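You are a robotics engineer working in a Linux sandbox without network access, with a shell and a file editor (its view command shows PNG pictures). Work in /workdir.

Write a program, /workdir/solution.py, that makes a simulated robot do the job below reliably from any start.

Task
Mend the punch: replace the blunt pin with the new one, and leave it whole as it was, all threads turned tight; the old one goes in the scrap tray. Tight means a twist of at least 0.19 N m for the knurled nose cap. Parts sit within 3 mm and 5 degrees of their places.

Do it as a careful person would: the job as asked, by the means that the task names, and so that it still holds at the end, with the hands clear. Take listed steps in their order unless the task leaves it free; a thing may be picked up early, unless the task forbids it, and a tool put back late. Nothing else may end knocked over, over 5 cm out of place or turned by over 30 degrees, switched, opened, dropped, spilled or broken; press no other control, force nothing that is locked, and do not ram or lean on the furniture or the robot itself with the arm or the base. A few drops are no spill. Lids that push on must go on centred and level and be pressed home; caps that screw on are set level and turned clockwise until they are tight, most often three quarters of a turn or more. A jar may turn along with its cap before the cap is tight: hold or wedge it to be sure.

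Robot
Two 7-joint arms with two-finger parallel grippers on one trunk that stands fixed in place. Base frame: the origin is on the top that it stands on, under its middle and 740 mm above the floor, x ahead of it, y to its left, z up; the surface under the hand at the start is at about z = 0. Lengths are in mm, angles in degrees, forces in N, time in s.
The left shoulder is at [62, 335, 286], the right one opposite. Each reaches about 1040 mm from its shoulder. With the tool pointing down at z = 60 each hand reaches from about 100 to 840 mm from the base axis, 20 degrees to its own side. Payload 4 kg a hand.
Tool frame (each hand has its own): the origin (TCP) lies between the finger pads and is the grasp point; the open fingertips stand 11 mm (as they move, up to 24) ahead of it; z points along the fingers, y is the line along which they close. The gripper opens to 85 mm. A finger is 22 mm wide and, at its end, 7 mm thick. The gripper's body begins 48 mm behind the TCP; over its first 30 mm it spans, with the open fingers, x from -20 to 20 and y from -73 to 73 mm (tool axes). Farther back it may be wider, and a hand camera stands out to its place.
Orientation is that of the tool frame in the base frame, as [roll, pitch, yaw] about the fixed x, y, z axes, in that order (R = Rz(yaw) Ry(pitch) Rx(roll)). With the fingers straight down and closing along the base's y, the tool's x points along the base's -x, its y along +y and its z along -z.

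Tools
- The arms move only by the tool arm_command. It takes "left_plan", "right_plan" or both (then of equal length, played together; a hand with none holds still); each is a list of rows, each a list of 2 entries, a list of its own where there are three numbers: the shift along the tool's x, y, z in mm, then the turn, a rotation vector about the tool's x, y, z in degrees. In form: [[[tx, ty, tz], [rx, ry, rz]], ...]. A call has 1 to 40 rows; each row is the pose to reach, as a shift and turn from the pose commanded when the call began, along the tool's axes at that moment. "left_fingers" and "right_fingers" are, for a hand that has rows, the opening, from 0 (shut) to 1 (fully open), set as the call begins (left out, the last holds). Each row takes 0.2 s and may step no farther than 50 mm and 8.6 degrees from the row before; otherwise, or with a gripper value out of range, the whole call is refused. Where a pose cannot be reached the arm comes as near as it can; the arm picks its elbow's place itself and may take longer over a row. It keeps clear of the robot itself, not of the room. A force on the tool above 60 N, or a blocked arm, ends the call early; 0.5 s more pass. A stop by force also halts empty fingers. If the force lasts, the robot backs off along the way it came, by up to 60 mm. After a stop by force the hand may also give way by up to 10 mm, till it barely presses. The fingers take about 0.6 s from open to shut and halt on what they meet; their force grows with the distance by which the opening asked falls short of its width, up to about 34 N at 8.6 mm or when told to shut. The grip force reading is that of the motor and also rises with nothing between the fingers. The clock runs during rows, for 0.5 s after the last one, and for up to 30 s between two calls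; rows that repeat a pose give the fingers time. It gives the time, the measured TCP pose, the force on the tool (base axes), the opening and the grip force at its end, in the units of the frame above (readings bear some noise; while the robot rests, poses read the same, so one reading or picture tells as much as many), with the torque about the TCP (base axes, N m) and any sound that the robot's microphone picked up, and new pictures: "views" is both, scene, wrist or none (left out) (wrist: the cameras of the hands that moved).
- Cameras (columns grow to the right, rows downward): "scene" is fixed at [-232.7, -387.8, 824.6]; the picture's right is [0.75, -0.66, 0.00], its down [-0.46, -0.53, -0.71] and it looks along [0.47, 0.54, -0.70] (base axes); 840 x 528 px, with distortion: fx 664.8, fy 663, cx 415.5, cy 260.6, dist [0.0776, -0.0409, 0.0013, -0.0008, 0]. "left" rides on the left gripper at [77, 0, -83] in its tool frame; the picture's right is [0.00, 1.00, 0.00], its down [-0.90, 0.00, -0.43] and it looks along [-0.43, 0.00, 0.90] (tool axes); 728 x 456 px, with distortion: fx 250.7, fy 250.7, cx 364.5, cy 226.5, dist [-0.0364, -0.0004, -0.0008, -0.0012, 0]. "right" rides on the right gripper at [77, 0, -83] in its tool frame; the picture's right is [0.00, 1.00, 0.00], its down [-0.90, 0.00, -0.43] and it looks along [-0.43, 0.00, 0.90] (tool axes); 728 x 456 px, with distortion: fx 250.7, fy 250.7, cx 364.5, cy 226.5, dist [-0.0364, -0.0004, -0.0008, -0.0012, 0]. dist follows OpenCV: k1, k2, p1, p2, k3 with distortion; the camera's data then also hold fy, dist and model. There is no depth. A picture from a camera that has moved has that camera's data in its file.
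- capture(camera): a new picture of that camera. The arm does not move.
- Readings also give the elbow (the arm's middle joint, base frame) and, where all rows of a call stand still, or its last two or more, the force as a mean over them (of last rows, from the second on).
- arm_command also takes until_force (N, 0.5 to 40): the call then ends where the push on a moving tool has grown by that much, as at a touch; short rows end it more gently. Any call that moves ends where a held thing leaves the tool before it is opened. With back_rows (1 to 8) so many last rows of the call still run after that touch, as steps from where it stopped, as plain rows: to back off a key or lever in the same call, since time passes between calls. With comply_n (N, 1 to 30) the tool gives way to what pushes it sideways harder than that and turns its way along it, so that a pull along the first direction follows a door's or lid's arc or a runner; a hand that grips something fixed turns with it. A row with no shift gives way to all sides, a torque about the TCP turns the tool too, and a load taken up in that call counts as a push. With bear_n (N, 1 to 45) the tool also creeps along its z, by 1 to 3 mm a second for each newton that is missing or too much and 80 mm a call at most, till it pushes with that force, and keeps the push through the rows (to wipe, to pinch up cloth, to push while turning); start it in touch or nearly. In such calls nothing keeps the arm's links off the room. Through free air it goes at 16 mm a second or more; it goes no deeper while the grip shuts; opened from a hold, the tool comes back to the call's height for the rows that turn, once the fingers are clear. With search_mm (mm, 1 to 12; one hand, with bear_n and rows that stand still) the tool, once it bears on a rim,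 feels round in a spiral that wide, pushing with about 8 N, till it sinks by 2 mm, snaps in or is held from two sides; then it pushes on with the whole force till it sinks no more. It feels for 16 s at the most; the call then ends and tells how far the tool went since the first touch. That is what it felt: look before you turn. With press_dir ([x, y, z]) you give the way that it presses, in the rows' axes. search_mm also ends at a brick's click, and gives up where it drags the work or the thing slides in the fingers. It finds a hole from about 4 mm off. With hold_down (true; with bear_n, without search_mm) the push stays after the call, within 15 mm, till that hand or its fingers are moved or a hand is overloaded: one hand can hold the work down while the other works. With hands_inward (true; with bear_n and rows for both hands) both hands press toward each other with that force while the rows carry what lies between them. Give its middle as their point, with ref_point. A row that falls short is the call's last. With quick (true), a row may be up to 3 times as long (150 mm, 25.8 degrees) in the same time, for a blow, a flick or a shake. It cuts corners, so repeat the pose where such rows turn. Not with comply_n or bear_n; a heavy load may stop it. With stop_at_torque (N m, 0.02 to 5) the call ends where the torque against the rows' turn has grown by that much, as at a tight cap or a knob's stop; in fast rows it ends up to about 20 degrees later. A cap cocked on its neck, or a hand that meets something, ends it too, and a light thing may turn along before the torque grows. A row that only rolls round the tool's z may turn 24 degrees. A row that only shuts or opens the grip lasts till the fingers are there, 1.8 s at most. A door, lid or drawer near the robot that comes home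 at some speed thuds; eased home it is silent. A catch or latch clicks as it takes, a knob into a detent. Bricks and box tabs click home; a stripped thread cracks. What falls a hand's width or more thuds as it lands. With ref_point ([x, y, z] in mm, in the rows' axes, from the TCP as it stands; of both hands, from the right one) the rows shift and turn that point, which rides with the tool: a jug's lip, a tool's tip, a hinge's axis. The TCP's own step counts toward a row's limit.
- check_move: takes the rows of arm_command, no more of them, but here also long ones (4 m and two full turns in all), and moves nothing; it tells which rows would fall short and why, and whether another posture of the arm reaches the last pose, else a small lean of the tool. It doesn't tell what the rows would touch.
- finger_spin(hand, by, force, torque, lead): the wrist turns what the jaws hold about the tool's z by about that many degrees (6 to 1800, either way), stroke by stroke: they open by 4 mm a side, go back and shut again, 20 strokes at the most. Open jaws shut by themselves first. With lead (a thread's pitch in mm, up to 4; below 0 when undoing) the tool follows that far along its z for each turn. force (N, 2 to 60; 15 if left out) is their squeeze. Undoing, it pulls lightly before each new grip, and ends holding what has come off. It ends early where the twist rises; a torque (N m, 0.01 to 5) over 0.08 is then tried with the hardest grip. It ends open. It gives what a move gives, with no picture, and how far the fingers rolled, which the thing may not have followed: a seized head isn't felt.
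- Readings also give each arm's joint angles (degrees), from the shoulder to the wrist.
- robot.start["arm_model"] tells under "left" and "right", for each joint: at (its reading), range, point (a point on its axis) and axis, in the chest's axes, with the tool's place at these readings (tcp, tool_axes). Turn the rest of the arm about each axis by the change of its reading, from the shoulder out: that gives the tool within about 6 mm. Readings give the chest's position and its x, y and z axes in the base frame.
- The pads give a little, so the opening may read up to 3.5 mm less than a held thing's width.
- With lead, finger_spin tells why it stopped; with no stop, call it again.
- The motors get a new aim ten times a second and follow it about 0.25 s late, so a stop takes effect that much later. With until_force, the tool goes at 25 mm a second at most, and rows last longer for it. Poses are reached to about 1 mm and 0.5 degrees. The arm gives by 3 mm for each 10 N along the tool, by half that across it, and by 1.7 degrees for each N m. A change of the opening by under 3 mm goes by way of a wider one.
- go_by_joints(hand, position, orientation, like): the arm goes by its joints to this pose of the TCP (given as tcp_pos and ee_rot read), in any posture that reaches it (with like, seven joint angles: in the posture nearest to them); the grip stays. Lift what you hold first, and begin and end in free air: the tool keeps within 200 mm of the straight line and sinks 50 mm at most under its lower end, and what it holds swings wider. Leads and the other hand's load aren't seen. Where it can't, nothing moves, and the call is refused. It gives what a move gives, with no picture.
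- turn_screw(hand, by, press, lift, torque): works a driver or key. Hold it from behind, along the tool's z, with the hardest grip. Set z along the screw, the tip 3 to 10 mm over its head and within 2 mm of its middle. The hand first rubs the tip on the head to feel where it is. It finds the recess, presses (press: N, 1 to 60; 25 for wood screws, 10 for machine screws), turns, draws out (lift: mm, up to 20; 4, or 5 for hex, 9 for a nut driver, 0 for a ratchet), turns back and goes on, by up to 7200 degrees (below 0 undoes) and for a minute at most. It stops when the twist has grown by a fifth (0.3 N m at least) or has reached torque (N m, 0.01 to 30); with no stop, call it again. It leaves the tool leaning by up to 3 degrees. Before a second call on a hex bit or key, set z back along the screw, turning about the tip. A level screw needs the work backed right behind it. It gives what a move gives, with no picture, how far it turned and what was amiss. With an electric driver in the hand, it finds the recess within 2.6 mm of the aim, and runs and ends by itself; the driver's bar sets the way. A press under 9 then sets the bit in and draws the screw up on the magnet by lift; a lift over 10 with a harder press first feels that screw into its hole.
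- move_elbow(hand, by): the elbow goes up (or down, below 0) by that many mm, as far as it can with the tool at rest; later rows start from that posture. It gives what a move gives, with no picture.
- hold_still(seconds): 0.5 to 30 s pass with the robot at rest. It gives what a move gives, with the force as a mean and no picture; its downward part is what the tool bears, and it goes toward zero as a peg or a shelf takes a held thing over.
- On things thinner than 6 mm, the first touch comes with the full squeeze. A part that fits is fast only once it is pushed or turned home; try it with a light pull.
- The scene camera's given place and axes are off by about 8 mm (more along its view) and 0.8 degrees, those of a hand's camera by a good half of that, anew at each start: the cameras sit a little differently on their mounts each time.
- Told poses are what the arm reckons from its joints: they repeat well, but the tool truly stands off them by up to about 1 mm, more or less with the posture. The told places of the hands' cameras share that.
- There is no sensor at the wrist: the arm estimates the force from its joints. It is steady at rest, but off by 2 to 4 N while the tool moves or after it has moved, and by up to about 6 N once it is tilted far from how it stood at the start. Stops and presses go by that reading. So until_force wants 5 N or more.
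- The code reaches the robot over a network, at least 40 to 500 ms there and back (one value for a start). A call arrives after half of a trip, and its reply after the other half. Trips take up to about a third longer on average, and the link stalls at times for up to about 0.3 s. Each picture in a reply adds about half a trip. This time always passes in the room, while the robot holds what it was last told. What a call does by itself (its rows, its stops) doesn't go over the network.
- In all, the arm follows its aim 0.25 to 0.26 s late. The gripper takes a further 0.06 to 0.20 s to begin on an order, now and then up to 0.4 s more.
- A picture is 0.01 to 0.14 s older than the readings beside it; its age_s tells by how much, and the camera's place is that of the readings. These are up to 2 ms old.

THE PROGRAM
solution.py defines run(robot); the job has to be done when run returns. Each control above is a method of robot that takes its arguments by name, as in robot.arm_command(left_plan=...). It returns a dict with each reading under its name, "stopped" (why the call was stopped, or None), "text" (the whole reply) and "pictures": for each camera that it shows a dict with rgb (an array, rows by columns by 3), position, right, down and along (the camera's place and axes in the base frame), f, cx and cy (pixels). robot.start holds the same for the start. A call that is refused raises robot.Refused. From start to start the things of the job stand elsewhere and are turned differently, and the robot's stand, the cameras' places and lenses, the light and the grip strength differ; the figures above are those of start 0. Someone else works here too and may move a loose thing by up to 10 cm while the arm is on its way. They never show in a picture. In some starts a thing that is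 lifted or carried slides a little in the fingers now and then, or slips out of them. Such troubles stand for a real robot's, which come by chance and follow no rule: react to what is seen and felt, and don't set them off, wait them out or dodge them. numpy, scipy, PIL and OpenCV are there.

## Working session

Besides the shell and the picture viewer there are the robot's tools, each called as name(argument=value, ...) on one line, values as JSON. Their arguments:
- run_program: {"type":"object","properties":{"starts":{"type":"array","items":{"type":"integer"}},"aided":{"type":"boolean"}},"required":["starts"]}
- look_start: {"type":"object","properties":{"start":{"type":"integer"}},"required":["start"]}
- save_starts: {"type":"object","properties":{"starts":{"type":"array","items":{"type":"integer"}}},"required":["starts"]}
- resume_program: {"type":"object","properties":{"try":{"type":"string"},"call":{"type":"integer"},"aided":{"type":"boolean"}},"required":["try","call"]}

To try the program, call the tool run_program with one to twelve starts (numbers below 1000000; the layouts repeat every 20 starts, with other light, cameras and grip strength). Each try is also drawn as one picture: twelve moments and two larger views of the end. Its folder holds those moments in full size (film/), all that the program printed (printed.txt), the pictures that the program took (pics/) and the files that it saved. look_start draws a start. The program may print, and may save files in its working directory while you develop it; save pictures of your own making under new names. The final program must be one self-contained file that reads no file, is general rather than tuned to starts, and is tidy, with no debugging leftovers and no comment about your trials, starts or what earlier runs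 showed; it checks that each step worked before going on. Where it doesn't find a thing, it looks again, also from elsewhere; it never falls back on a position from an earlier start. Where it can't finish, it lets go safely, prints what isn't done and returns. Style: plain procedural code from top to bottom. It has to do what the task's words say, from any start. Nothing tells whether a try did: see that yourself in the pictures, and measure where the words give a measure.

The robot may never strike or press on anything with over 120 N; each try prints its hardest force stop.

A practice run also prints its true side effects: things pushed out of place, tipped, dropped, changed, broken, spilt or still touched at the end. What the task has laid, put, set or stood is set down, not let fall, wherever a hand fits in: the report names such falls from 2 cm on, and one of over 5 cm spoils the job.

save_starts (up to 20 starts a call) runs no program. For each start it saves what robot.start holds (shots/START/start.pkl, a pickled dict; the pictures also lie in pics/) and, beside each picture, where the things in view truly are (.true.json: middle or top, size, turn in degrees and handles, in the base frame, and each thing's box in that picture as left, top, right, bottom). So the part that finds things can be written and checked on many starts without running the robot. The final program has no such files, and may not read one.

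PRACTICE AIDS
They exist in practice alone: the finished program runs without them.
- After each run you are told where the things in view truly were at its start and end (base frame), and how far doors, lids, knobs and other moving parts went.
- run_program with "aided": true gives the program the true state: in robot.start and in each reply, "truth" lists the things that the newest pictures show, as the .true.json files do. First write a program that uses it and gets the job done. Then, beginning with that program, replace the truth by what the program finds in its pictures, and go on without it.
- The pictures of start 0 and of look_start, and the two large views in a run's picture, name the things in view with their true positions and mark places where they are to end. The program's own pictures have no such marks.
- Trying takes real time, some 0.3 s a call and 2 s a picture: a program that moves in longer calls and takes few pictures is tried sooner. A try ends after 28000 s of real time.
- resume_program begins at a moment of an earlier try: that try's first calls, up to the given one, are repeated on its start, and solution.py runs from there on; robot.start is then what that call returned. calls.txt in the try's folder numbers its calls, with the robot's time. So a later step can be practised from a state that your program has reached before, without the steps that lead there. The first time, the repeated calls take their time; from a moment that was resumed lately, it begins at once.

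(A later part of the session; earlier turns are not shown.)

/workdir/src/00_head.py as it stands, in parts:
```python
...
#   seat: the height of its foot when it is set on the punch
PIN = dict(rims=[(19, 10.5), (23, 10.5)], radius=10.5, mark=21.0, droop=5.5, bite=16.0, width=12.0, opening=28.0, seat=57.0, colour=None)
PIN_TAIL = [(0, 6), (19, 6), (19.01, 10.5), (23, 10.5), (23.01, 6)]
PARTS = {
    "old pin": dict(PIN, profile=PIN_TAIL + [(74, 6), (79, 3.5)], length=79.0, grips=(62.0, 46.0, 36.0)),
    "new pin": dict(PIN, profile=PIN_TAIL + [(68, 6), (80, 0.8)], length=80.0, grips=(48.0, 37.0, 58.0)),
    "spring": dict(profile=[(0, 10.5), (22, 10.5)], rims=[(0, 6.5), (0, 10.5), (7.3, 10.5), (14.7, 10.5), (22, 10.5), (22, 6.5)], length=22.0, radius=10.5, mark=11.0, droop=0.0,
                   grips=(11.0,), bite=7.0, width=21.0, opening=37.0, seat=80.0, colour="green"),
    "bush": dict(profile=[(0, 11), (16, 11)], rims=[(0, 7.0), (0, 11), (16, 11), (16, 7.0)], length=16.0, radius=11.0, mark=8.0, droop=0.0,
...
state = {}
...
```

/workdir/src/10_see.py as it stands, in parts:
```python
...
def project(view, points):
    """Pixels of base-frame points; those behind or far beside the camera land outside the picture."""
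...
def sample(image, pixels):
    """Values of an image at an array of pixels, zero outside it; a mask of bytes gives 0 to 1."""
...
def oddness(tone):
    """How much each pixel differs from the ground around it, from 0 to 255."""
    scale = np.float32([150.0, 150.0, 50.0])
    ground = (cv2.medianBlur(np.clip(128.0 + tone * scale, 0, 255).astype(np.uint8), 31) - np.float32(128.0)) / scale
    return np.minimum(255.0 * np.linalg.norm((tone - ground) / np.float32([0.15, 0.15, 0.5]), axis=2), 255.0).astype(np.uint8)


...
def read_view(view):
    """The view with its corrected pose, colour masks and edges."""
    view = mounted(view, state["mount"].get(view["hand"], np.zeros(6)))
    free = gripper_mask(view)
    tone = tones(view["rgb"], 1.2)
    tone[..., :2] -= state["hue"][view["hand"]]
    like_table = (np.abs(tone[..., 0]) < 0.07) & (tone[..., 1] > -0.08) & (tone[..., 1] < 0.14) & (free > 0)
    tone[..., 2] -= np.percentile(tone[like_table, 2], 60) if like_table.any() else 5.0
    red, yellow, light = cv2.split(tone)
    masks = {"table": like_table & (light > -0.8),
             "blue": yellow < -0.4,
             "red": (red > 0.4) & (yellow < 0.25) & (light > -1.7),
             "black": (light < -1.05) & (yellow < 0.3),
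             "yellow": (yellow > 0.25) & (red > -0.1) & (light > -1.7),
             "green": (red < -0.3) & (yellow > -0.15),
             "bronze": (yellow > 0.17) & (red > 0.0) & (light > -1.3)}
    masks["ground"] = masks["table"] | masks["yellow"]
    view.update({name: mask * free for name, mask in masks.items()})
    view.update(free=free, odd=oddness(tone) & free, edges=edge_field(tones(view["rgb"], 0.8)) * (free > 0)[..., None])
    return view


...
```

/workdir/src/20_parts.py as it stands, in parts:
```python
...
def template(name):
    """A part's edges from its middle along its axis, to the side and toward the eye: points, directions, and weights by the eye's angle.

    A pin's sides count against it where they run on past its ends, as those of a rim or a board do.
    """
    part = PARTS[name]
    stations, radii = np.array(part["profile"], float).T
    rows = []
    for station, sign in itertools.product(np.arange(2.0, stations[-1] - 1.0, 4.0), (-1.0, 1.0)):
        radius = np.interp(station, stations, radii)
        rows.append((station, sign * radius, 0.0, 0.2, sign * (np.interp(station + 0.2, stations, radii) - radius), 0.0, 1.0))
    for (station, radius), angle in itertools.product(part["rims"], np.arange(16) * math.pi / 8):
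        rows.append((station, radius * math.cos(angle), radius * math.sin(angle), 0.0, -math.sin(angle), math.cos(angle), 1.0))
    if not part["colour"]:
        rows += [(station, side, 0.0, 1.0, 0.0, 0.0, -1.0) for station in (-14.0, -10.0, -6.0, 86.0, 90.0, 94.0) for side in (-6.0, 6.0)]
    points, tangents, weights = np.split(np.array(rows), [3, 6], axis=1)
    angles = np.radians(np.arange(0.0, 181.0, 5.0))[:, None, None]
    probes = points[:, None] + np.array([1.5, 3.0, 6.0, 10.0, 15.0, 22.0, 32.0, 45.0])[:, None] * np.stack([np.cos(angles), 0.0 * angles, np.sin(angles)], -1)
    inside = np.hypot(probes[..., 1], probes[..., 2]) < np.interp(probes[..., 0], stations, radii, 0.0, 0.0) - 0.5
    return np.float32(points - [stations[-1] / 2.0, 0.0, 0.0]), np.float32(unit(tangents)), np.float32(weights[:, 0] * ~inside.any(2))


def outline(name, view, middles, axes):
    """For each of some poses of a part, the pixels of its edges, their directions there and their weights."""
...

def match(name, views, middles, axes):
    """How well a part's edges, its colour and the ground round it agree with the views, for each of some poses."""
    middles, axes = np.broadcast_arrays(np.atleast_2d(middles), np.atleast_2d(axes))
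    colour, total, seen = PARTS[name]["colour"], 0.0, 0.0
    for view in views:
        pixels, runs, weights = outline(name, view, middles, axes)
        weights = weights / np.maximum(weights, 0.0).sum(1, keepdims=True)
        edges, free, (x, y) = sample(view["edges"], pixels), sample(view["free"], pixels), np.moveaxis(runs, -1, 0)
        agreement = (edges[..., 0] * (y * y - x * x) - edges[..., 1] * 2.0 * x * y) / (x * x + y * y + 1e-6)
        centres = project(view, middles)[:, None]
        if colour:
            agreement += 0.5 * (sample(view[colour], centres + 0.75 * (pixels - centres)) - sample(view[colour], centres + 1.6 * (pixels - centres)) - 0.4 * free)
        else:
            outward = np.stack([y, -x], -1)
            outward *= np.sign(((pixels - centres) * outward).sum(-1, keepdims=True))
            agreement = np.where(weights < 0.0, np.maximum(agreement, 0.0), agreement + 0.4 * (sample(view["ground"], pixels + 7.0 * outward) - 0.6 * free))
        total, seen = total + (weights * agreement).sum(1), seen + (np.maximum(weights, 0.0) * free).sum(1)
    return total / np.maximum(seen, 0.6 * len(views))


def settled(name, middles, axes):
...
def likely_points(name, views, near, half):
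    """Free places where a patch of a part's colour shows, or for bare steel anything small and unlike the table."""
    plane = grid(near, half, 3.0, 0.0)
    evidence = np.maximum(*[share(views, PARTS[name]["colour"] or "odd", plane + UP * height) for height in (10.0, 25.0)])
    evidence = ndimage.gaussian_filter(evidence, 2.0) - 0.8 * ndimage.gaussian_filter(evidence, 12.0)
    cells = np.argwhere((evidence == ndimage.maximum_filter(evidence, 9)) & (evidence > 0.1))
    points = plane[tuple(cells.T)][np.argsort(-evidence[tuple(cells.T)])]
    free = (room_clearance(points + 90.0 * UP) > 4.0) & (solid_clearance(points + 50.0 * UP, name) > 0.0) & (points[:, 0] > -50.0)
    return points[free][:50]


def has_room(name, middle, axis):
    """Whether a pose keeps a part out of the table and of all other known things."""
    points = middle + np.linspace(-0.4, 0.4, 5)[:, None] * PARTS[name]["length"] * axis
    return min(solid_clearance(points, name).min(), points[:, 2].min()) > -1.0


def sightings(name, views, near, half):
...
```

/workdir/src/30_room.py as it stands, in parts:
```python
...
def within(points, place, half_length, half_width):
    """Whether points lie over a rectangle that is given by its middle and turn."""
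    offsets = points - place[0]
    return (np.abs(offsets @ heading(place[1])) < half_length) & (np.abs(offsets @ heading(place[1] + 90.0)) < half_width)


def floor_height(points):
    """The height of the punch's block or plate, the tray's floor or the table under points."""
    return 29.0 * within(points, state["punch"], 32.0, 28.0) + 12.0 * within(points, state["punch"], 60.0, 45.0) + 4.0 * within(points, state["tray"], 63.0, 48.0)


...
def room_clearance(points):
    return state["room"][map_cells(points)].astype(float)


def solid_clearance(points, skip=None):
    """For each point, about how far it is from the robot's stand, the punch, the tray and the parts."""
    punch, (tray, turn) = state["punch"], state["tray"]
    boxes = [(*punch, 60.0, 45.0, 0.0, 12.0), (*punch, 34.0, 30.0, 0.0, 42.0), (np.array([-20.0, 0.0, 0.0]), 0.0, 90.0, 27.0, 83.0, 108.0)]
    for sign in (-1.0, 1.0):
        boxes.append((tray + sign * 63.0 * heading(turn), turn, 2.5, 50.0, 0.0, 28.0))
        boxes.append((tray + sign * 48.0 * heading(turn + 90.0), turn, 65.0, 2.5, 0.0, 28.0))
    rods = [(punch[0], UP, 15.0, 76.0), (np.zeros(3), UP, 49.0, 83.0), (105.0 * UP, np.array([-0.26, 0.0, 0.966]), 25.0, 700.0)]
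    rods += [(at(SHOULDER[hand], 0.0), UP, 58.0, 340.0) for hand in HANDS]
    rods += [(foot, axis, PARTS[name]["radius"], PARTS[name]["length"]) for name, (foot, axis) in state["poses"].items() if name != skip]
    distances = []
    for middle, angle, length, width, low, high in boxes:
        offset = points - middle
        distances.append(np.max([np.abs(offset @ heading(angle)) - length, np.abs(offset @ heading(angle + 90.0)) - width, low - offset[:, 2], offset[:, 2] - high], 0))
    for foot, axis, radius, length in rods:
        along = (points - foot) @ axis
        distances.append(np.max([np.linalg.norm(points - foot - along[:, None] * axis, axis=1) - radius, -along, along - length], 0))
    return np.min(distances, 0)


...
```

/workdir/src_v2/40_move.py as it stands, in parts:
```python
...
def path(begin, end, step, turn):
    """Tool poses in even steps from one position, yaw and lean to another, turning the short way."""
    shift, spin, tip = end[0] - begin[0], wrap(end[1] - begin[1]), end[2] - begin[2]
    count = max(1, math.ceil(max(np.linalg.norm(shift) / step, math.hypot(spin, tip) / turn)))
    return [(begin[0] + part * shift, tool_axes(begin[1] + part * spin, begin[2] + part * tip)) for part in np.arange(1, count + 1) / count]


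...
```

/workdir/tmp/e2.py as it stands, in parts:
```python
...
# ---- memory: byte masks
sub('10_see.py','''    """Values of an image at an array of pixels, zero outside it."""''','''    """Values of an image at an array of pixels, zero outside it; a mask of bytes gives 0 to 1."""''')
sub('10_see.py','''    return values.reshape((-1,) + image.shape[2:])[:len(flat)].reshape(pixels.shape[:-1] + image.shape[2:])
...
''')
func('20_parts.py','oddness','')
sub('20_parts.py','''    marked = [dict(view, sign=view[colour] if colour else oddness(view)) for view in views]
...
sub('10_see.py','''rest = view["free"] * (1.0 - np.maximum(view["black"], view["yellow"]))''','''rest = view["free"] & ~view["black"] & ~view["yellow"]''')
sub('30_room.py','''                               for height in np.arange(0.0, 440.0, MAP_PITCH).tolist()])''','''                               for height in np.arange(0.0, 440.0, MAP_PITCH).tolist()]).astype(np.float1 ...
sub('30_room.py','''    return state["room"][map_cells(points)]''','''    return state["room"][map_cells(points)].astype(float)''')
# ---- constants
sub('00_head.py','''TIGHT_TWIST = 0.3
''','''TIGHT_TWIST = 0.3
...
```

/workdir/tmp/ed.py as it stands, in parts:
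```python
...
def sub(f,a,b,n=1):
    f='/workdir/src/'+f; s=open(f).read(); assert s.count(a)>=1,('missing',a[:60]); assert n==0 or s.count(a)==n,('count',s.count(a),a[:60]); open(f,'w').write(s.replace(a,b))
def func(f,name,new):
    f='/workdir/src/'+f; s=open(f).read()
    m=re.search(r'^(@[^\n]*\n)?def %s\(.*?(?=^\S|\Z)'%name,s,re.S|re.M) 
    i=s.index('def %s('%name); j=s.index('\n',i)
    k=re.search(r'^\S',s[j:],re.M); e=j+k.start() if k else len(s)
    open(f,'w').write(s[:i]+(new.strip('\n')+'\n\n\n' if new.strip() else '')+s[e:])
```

View /workdir/tmp/a.png

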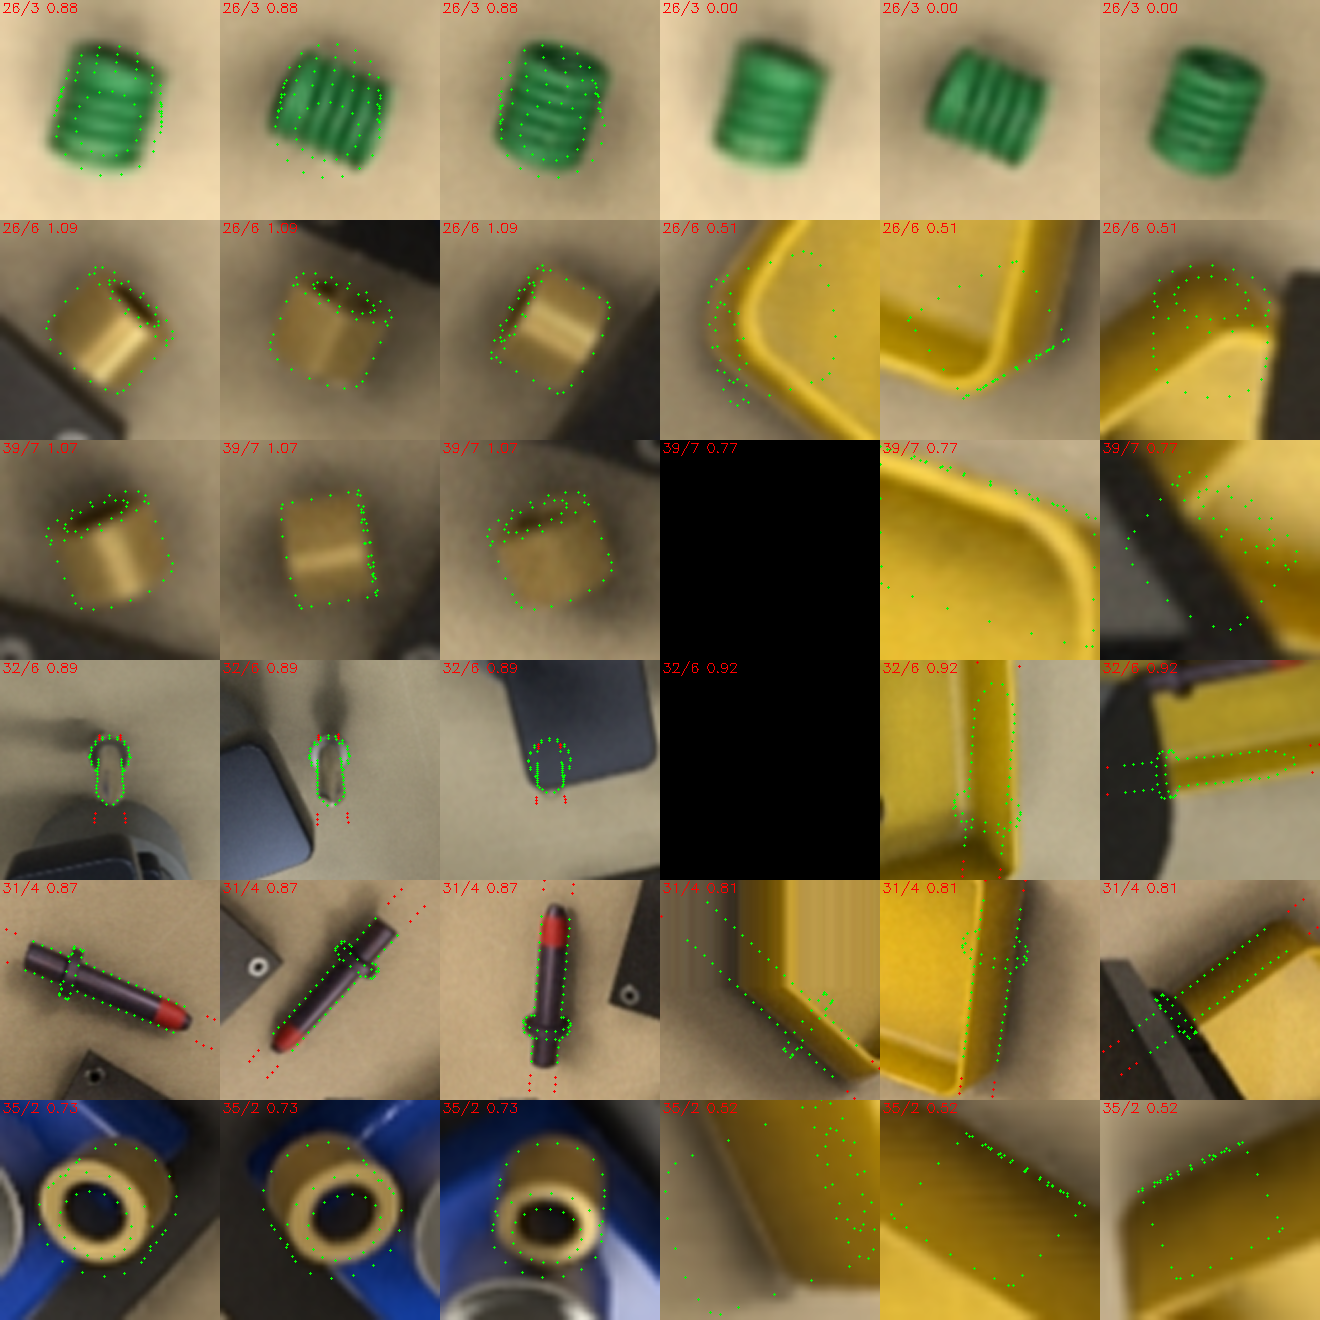

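```bash
cd /workdir && python - <<'E'
import sys; sys.path.insert(0,'/workdir/tmp')
from ed import *
sub('00_head.py','profile=[(0, 10.5), (22, 10.5)], rims=[(0, 6.5), (0, 10.5), (7.3, 10.5), (14.7, 10.5), (22, 10.5), (22, 6.5)]','profile=[(0, 9.8), (22, 9.8)], rims=[(0, 6.5), (0, 9.5), (7.3, 9.5), (14.7, 9.5), (22, 9.5), (22, 6.5)]')
sub('20_parts.py','''            agreement = np.where(weights < 0.0, np.maximum(agreement, 0.0), agreement + 0.4 * (sample(view["ground"], pixels + 7.0 * outward) - 0.6 * free))
''','''            apartness = sample(view["ground"], pixels + 7.0 * outward) - sample(view["yellow"], pixels - 4.0 * outward) - 0.6 * free
            agreement = np.where(weights < 0.0, np.maximum(agreement, 0.0), agreement + 0.4 * apartness)
''')
sub('20_parts.py','centres + 0.75 * (pixels - centres)) - sample(view[colour], centres + 1.6 * (pixels - centres)) - 0.4 * free)','centres + 0.85 * (pixels - centres)) - sample(view[colour], centres + 1.6 * (pixels - centres)) - 0.4 * free)')
sub('30_room.py','29.0 * within(points, state["punch"], 32.0, 28.0)','24.0 * within(points, state["punch"], 32.0, 28.0)')
sub('30_room.py','(*punch, 34.0, 30.0, 0.0, 42.0)','(*punch, 34.0, 30.0, 0.0, 36.0)')
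func('20_parts.py','has_room','''
def has_room(name, middle, axis):
    """Whether a pose keeps a part out of all other known things."""
    points = middle + np.linspace(-0.35, 0.35, 5)[:, None] * PARTS[name]["length"] * axis
    return solid_clearance(points, name).min() > 2.0
''')
E
python build.py; export OMP_NUM_THREADS=1 OPENBLAS_NUM_THREADS=1; (python tmp/t6.py 21,26,33,31,32 spr,bus,new,old > tmp/o1.txt 2>&1 &  python tmp/t6.py 34,35,36,38,39 spr,bus,new,old > tmp/o2.txt 2>&1; wait); cat tmp/o1.txt tmp/o2.txt | sort -k3,3 -s | sed 's/ [0-9.]*s$//; s/  */ /g'
```

```text
1489 lines
21 1 bus d 57 t0 OK 1.26 e[0.4 1. 0. ] t0 | false []
26 2 bus d 61 t90 OK 1.14 e[0.5 0.2 0. ] t90 | false []
26 6 bus d 12 t90 OK 1.07 e[1.1 0.2 0. ] t90 | false []
33 2 bus d246 - BAD None | false []
33 3 bus d205 - BAD None | false []
31 2 bus d 1 t0 OK 1.24 e[-0.1 -1.4 0. ] t0 | false []
32 2 bus d 30 t0 OK 1.18 e[-0.3 -0.7 0. ] t180 | false []
32 17 bus d432 t180 BAD None | false 0.39 [ 266. -172. 22.]
35 2 bus d 92 t0 OK 1.08 e[0.7 1.6 0. ] t0 | false 0.52 [ 255. -184. 19.]
36 1 bus d 57 t0 OK 1.20 e[-0.2 -0.5 0. ] t0 | false []
38 2 bus d 66 t180 OK 1.22 e[-0.1 -0.2 0. ] t0 | false []
38 8 bus d 36 t0 OK 1.29 e[-0.1 -0.6 0. ] t180 | false []
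39 2 bus d 60 t90 OK 1.13 e[0.4 0.8 0. ] t90 | false []
39 7 bus d 2 t90 OK 1.05 e[0.7 0.6 0. ] t90 | false []
21 0 new d 78 t0 OK 0.75 e[0.4 1.1 0. ] t0 | false 0.45 [ 176. -184. 9.]
26 0 new d 83 t0 OK 0.99 e[ 1. -0.6 0. ] t0 | false 0.45 [442. 131. 18.]
33 0 new d105 t0 OK 1.01 e[ 0.3 -1.8 0. ] t0 | false 0.47 [ 225. -138. 9.]
33 14 new d138 t95 OK 0.68 e[ 0.9 -1.7 -0.3] t96 | false 0.45 [ 271. -141. 9.]
33 16 new d 44 t95 OK 0.53 e[ 1.4 -0.2 -0.3] t96 | false 0.43 [61. 11. 9.]
31 0 new d 95 t0 OK 0.78 e[-0. -1. 0.] t0 | false 0.43 [638. -74. 9.]
32 0 new d130 t0 OK 0.91 e[-0.9 0.1 0. ] t0 | false 0.54 [ 2. -300. 9.]
32 6 new d 5 t0 OK 0.89 e[-0.7 -0.5 0. ] t0 | false 0.55 [ 280. -235. 9.]
34 0 new d 86 t0 OK 1.05 e[-1.8 0.4 0. ] t0 | false 0.59 [ 559. -183. 9.]
34 5 new d121 t95 OK 0.72 e[-1.2 -0.2 -0.3] t96 | false 0.43 [ 248. -130. 9.]
34 6 new d190 t95 BAD 0.38 e[18.8 10.1 -0.3] t96 | false 0.43 [202. 96. 9.]
35 0 new d160 t0 OK 0.97 e[0.6 2. 0. ] t0 | false 0.42 [ -6. 313. 9.]
36 0 new d110 t0 OK 0.83 e[-0.9 0.5 0. ] t0 | false 0.51 [ 35. -268. 9.]
36 6 new d 1 t0 OK 0.86 e[-1.2 0.1 0. ] t0 | false 0.52 [310. 332. 9.]
38 0 new d122 t0 OK 0.91 e[0.2 0.4 0. ] t0 | false 0.46 [ 229. -136. 9.]
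38 6 new d 95 t95 BAD 0.49 e[-0.3 0. -0.3] t96 | false 0.50 [ 283. -166. 9.]
38 7 new d 53 t95 OK 0.73 e[-1.1 0.2 -0.3] t96 | false 0.56 [61. 8. 9.]
39 0 new d305 t95 OK 0.57 e[-0.7 -0.6 -0.3] t96 | false 0.46 [ 206. -232. 9.]
39 4 new d 76 t95 OK 0.68 e[ 0.9 0.2 -0.3] t96 | false 0.34 [259. -90. 9.]
39 5 new d 68 t95 OK 0.59 e[-0.6 0.6 -0.3] t96 | false 0.40 [ 58. -18. 9.]
21 3 old d 6 t95 OK 0.60 e[ 0.9 0.6 -0.3] t96 | false 0.48 [ 395. -424. 9.]
26 4 old d 5 t95 OK 0.62 e[ 1. -0.9 -0.3] t96 | false 0.42 [63. 21. 9.]
33 12 old d140 t95 OK 1.02 e[ 0.6 -2.5 -0.3] t96 | false 0.48 [ 433. -282. 9.]
33 13 old d 5 t95 OK 0.62 e[ 0.2 -1. -0.3] t96 | false 0.57 [ 432. -281. 9.]
31 3 old d 97 t95 OK 0.82 e[ 0.5 -0.9 -0.3] t96 | false 0.56 [634. -67. 9.]
31 4 old d 99 t95 OK 0.87 e[ 0.5 -0.9 -0.3] t96 | false 0.31 [404. -67. 9.]
32 4 old d188 t95 OK 0.79 e[-1. -0.3 -0.3] t96 | false 0.36 [ 34. -274. 55.]
32 5 old d 6 t95 OK 0.66 e[ 0.1 -0.9 -0.3] t96 | false 0.41 [265. 7. 9.]
34 4 old d 38 t95 BAD 0.63 e[-0.8 -0. -0.3] t96 | false 0.72 [126. 12. 53.]
35 4 old d 5 t95 BAD 0.59 e[ 1. 2. -0.3] t96 | false 0.72 [479. -99. 16.]
36 3 old d167 t95 OK 0.89 e[-1. -0.9 -0.3] t96 | false 0.40 [ 346. -216. 9.]
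36 4 old d118 t95 OK 0.92 e[-2. -1.2 -0.3] t96 | false 0.44 [ 345. -213. 9.]
36 5 old d 0 t95 OK 0.61 e[-1.8 -0.3 -0.3] t96 | false 0.39 [ 346. -216. 9.]
38 5 old d 5 t95 OK 0.62 e[-1.3 0.6 -0.3] t96 | false 0.46 [ 10. -294. 9.]
39 3 old d 98 t95 OK 0.63 e[-0.6 0.6 -0.3] t96 | false 0.44 [239. -64. 22.]
21 2 spr d 83 t0 OK 1.19 e[-0.3 1.6 0. ] t0 | false []
21 4 spr d224 t90 OK 0.82 e[-0.2 0.9 0.5] t90 | false []
26 3 spr d 19 t90 OK 0.85 e[ 0.8 -0.1 0.5] t90 | false []
26 5 spr d 37 t0 OK 1.25 e[ 0.6 -0.6 0. ] t0 | false []
33 10 spr d 97 t90 OK 0.88 e[ 0.4 -1.4 0.5] t90 | false []
33 15 spr d107 t90 OK 0.79 e[ 0.8 -1.6 0.5] t90 | false []
31 15 spr d 48 t180 OK 1.21 e[ 0.9 -1.5 0. ] t0 | false []
31 16 spr d 26 t90 OK 0.88 e[ 0.1 -1.7 0.5] t90 | false []
32 3 spr d 1 t0 OK 1.25 e[-1. -0.3 0. ] t0 | false []
32 16 spr d 3 t0 OK 1.22 e[-0.9 -0.2 0. ] t0 | false []
34 3 spr d 8 t0 OK 1.26 e[-2. 1. 0.] t0 | false []
35 5 spr d 50 t0 OK 1.27 e[0.3 1.7 0. ] t0 | false []
35 6 spr d 20 t90 OK 0.93 e[-0.4 2.4 0.5] t90 | false []
36 2 spr d 87 t0 OK 1.22 e[-1.3 -1.3 0.1] t2 | false []
36 8 spr d 25 t90 OK 0.88 e[-1.1 -0.3 0.5] t90 | false []
36 9 spr d 7 t90 OK 0.82 e[0.8 0.8 0.5] t90 | false []
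38 3 spr d 88 t90 OK 0.91 e[-0.8 -0.1 0.5] t90 | false []
39 6 spr d105 t90 OK 0.84 e[-0.3 -0.2 0.7] t87 | false []
```

```bash
cd /workdir && python - <<'E'
import sys; sys.path.insert(0,'/workdir/tmp')
from ed import *
sub('00_head.py',', seat=57.0, colour=None)',', seat=57.0)')
sub('00_head.py','grips=(62.0, 46.0, 36.0))','grips=(62.0, 46.0, 36.0), colour="dark")')
sub('00_head.py','grips=(48.0, 37.0, 58.0))','grips=(48.0, 37.0, 58.0), colour="steel")')
sub('20_parts.py','if not part["colour"]:','if "pin" in name:')
sub('20_parts.py','PARTS[name]["colour"] or "odd"','PARTS[name]["colour"]')
sub('20_parts.py','"""Free places where a patch of a part\'s colour shows, or for bare steel anything small and unlike the table."""','"""Free places where a patch of a part\'s colour shows."""')
func('20_parts.py','match','''
def match(name, views, middles, axes):
    """How well a part's edges, its colour and the ground round it agree with the views, for each of some poses."""
    middles, axes = np.broadcast_arrays(np.atleast_2d(middles), np.atleast_2d(axes))
    total, seen = 0.0, 0.0
    for view in views:
        pixels, runs, weights = outline(name, view, middles, axes)
        weights = weights / np.maximum(weights, 0.0).sum(1, keepdims=True)
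        edges, free, (x, y) = sample(view["edges"], pixels), sample(view["free"], pixels), np.moveaxis(runs, -1, 0)
        agreement = (edges[..., 0] * (y * y - x * x) - edges[..., 1] * 2.0 * x * y) / (x * x + y * y + 1e-6)
        colour, outward = view[PARTS[name]["colour"]], pixels - project(view, middles)[:, None]
        if "pin" in name:
            outward = np.stack([y, -x], -1) * np.sign(outward[..., :1] * y[..., None] - outward[..., 1:] * x[..., None])
            contrast = sample(colour, pixels - 4.0 * outward) + sample(view["ground"], pixels + 7.0 * outward) - free
        else:
            contrast = sample(colour, pixels - 0.15 * outward) - sample(colour, pixels + 0.6 * outward) - 0.4 * free
        total += (weights * np.where(weights < 0.0, np.maximum(agreement, 0.0), agreement + 0.5 * contrast)).sum(1)
        seen += (np.maximum(weights, 0.0) * free).sum(1)
    return total / np.maximum(seen, 0.6 * len(views))
''')
sub('10_see.py','''    masks["ground"] = masks["table"] | masks["yellow"]
    view.update({name: mask * free for name, mask in masks.items()})
    view.update(free=free, odd=oddness(tone) & free, edges''','''    masks["ground"], odd = masks["table"] | masks["yellow"], oddness(tone) & free
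    view.update({name: mask * free for name, mask in masks.items()})
    view.update(steel=odd * ((yellow < 0.2) & (yellow > -0.5) & (np.abs(red) < 0.25) & (light > -1.2)), dark=odd * (masks["red"] | (light < -0.5) & (yellow < 0.3)))
    view.update(free=free, edges''')
sub('10_see.py','astype(np.uint8), 31)','astype(np.uint8), 51)')
sub('20_parts.py','return solid_clearance(points, name).min() > 2.0','return min(solid_clearance(points, name).min(), room_clearance(points).min()) > 2.0')
E
python build.py; export OMP_NUM_THREADS=1 OPENBLAS_NUM_THREADS=1; (python tmp/t6.py 21,26,33,31,32 new,old,cap > tmp/o1.txt 2>&1 &  python tmp/t6.py 34,35,36,38,39 new,old,cap > tmp/o2.txt 2>&1; wait); cat tmp/o1.txt tmp/o2.txt | sort -k3,3 -s | sed 's/ [0-9.]*s$//; s/  */ /g; s/ e\[[^]]*\]//'
```

```text
1489 lines
26 1 cap d279 t90 BAD None | false 0.39 [244. 48. 30.]
26 7 cap d 64 t90 OK 1.34 t90 | false -0.10 [274. 296. 29.]
33 1 cap d 42 t90 OK 1.42 t90 | false 0.29 [244. 61. 30.]
31 18 cap d594 t90 BAD None | false 0.21 [420. -82. 30.]
32 1 cap d 65 t90 OK 1.40 t90 | false 0.29 [243. 63. 30.]
32 19 cap d 73 t90 OK 1.28 t90 | false 0.34 [182. -32. 18.]
32 20 cap d127 t90 BAD 0.23 t180 | false 0.45 [215. 66. 40.]
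35 7 cap d 1 t0 OK 1.18 t0 | false 0.36 [293. -51. 30.]
38 1 cap d 37 t90 OK 1.30 t90 | false 0.22 [189. -32. 18.]
38 9 cap d 13 t90 OK 1.38 t90 | false 0.34 [200. 82. 48.]
39 1 cap d 34 t90 OK 1.27 t90 | false 0.17 [ 187. -132. 18.]
39 8 cap d 77 t90 OK 1.49 t90 | false 0.34 [ 185. -132. 18.]
21 0 new d 78 t0 OK 0.86 t0 | false 0.76 [260. 224. 9.]
26 0 new d 83 t0 OK 1.17 t0 | false 0.62 [ -23. -352. 20.]
33 0 new d105 t0 OK 1.21 t0 | false 0.57 [ 227. -143. 9.]
33 14 new d138 t95 OK 0.92 t96 | false 0.55 [ 285. -156. 40.]
33 16 new d 44 t95 OK 0.76 t96 | false 0.45 [-38. 44. 9.]
31 0 new d 95 t0 OK 0.94 t0 | false 0.55 [638. -74. 9.]
32 0 new d130 t0 OK 1.06 t0 | false 0.66 [ 284. -191. 9.]
32 6 new d 5 t0 OK 1.01 t0 | false 0.59 [ 295. -237. 9.]
34 0 new d 86 t0 OK 1.25 t0 | false 0.60 [ 281. -185. 9.]
34 5 new d121 t95 OK 0.91 t96 | false 0.46 [ 244. -131. 9.]
34 6 new d190 t95 OK 0.66 t96 | false 0.54 [ 292. -165. 9.]
35 0 new d160 t0 OK 1.11 t0 | false 0.65 [-32. 321. 9.]
36 0 new d110 t0 OK 0.99 t0 | false 0.51 [233. -90. 9.]
36 6 new d 1 t0 OK 0.99 t0 | false 0.51 [54. -0. 9.]
38 0 new d122 t0 OK 1.05 t0 | false 0.56 [ 282. -185. 9.]
38 6 new d 95 t95 OK 0.68 t96 | false 0.49 [ 226. -134. 9.]
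38 7 new d 53 t95 OK 0.91 t96 | false 0.47 [181. 88. 21.]
39 0 new d305 t95 OK 0.77 t96 | false 0.50 [ 228. -236. 9.]
39 4 new d 76 t95 OK 0.87 t96 | false 0.33 [181. -17. 21.]
39 5 new d 68 t95 OK 0.77 t96 | false 0.39 [201. 68. 40.]
21 3 old d 6 t95 OK 0.90 t96 | false 0.48 [179. -29. 45.]
26 4 old d 5 t95 OK 0.93 t96 | false 0.42 [169. 66. 21.]
33 12 old d140 t95 OK 1.29 t96 | false 0.46 [241. 33. 21.]
33 13 old d 5 t95 OK 0.93 t96 | false 0.58 [229. 24. 45.]
31 3 old d 97 t95 OK 1.02 t96 | false 0.45 [641. -70. 9.]
31 4 old d 99 t95 OK 1.10 t96 | false 0.42 [ 497. -109. 76.]
32 4 old d188 t95 OK 1.06 t96 | false 0.40 [ 282. -229. 9.]
32 5 old d 6 t95 OK 0.96 t96 | false 0.63 [228. 26. 45.]
34 4 old d 38 t95 OK 0.95 t96 | false 0.77 [306. 2. 40.]
35 4 old d 5 t95 OK 0.91 t96 | false 0.60 [369. -37. 40.]
36 3 old d167 t95 OK 1.13 t96 | false 0.53 [318. -46. 40.]
36 4 old d118 t95 OK 1.19 t96 | false 0.46 [253. -42. 40.]
36 5 old d 0 t95 OK 0.92 t96 | false 0.39 [238. 59. 21.]
38 5 old d 5 t95 OK 0.93 t96 | false 0.58 [227. 28. 45.]
39 3 old d 98 t95 OK 0.93 t96 | false 0.39 [186. -24. 21.]
```

```bash
cd /workdir && python - <<'E'
import sys; sys.path.insert(0,'/workdir/tmp')
from ed import *
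func('20_parts.py','match','''
def match(name, views, middles, axes):
    """How well a part's edges and its patch of colour agree with the views, for each of some poses."""
    middles, axes = np.broadcast_arrays(np.atleast_2d(middles), np.atleast_2d(axes))
    total, seen = 0.0, 0.0
    for view in views:
        pixels, runs, weights = outline(name, view, middles, axes)
        weights = weights / np.maximum(weights, 0.0).sum(1, keepdims=True)
        edges, free, (x, y) = sample(view["edges"], pixels), sample(view["free"], pixels), np.moveaxis(runs, -1, 0)
        agreement = (edges[..., 0] * (y * y - x * x) - edges[..., 1] * 2.0 * x * y) / (x * x + y * y + 1e-6)
        colour, outward = view[PARTS[name]["colour"]], pixels - project(view, middles)[:, None]
        if "pin" in name:
            outward = 16.0 * np.stack([y, -x], -1) * np.sign(outward[..., :1] * y[..., None] - outward[..., 1:] * x[..., None])
        contrast = sample(colour, pixels - 0.2 * outward) - sample(colour, pixels + 0.6 * outward) - 0.4 * free
        total += (weights * np.where(weights < 0.0, np.maximum(agreement, 0.0), agreement + 0.5 * contrast)).sum(1)
        seen += (np.maximum(weights, 0.0) * free).sum(1)
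    return total / np.maximum(seen, 0.6 * len(views))
''')
sub('10_see.py','''    masks["ground"], odd = masks["table"] | masks["yellow"], oddness(tone) & free
''','''    odd = oddness(tone) & free
''')
E
python build.py; export OMP_NUM_THREADS=1 OPENBLAS_NUM_THREADS=1; (python tmp/t6.py 21,26,33,31,32 new,old > tmp/o1.txt 2>&1 &  python tmp/t6.py 34,35,36,38,39 new,old > tmp/o2.txt 2>&1; wait); cat tmp/o1.txt tmp/o2.txt | sort -k3,3 -s | sed 's/ [0-9.]*s$//; s/  */ /g; s/ e\[[^]]*\]//'
```

```text
1487 lines
21 0 new d 78 t0 OK 0.68 t0 | false 0.48 [260. 224. 9.]
26 0 new d 83 t0 OK 0.96 t0 | false 0.22 [483. 152. 9.]
33 0 new d105 t0 OK 1.00 t0 | false 0.32 [ 284. -195. 9.]
33 14 new d138 t95 OK 0.60 t96 | false 0.31 [ 286. -163. 47.]
33 16 new d 44 t95 OK 0.46 t96 | false 0.31 [-28. 47. 9.]
31 0 new d 95 t0 OK 0.70 t0 | false 0.30 [ 508. -135. 21.]
32 0 new d130 t0 OK 0.81 t0 | false 0.38 [ 284. -190. 9.]
32 6 new d 5 t0 OK 0.72 t0 | false 0.36 [ 295. -237. 9.]
34 0 new d 86 t0 OK 1.01 t0 | false 0.34 [ 282. -192. 9.]
34 5 new d121 t95 OK 0.56 t96 | false 0.22 [ 244. -131. 9.]
34 6 new d190 t95 BAD 0.30 t96 | false 0.36 [190. -12. 25.]
35 0 new d160 t0 OK 0.84 t0 | false 0.40 [-33. 324. 9.]
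36 0 new d110 t0 OK 0.75 t0 | false 0.27 [179. 131. 21.]
36 6 new d 1 t0 OK 0.75 t0 | false 0.29 [210. 30. 21.]
38 0 new d122 t0 OK 0.80 t0 | false 0.33 [ 282. -188. 9.]
38 6 new d 95 t95 OK 0.44 t96 | false 0.23 [ 225. -134. 9.]
38 7 new d 53 t95 OK 0.58 t96 | false 0.39 [180. 96. 9.]
39 0 new d305 t95 OK 0.42 t96 | false 0.20 [ 166. -106. 21.]
39 4 new d 76 t95 OK 0.52 t96 | false 0.21 [466. -1. 9.]
39 5 new d 68 t95 OK 0.44 t96 | false 0.43 [238. -73. 31.]
21 3 old d 6 t95 OK 0.69 t96 | false 0.48 [268. -18. 52.]
26 4 old d 5 t95 OK 0.70 t96 | false 0.34 [242. 80. 21.]
33 12 old d140 t95 OK 1.09 t96 | false 0.38 [228. 21. 45.]
33 13 old d 5 t95 OK 0.72 t96 | false 0.50 [229. 24. 45.]
31 3 old d 97 t95 OK 0.84 t96 | false 0.40 [ 497. -110. 76.]
31 4 old d 99 t95 OK 0.90 t96 | false 0.40 [ 497. -109. 76.]
32 4 old d188 t95 OK 0.91 t96 | false 0.19 [ 282. -230. 9.]
32 5 old d 6 t95 OK 0.74 t96 | false 0.58 [228. 25. 45.]
34 4 old d 38 t95 OK 0.73 t96 | false 0.62 [306. 2. 41.]
35 4 old d 5 t95 OK 0.68 t96 | false 0.49 [369. -37. 40.]
36 3 old d167 t95 OK 0.91 t96 | false 0.32 [318. -45. 40.]
36 4 old d118 t95 OK 0.99 t96 | false 0.27 [230. 74. 45.]
36 5 old d 0 t95 OK 0.71 t96 | false 0.32 [230. 68. 45.]
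38 5 old d 5 t95 OK 0.70 t96 | false 0.49 [228. 26. 45.]
39 3 old d 98 t95 OK 0.74 t96 | false 0.27 [168. -46. 21.]
```

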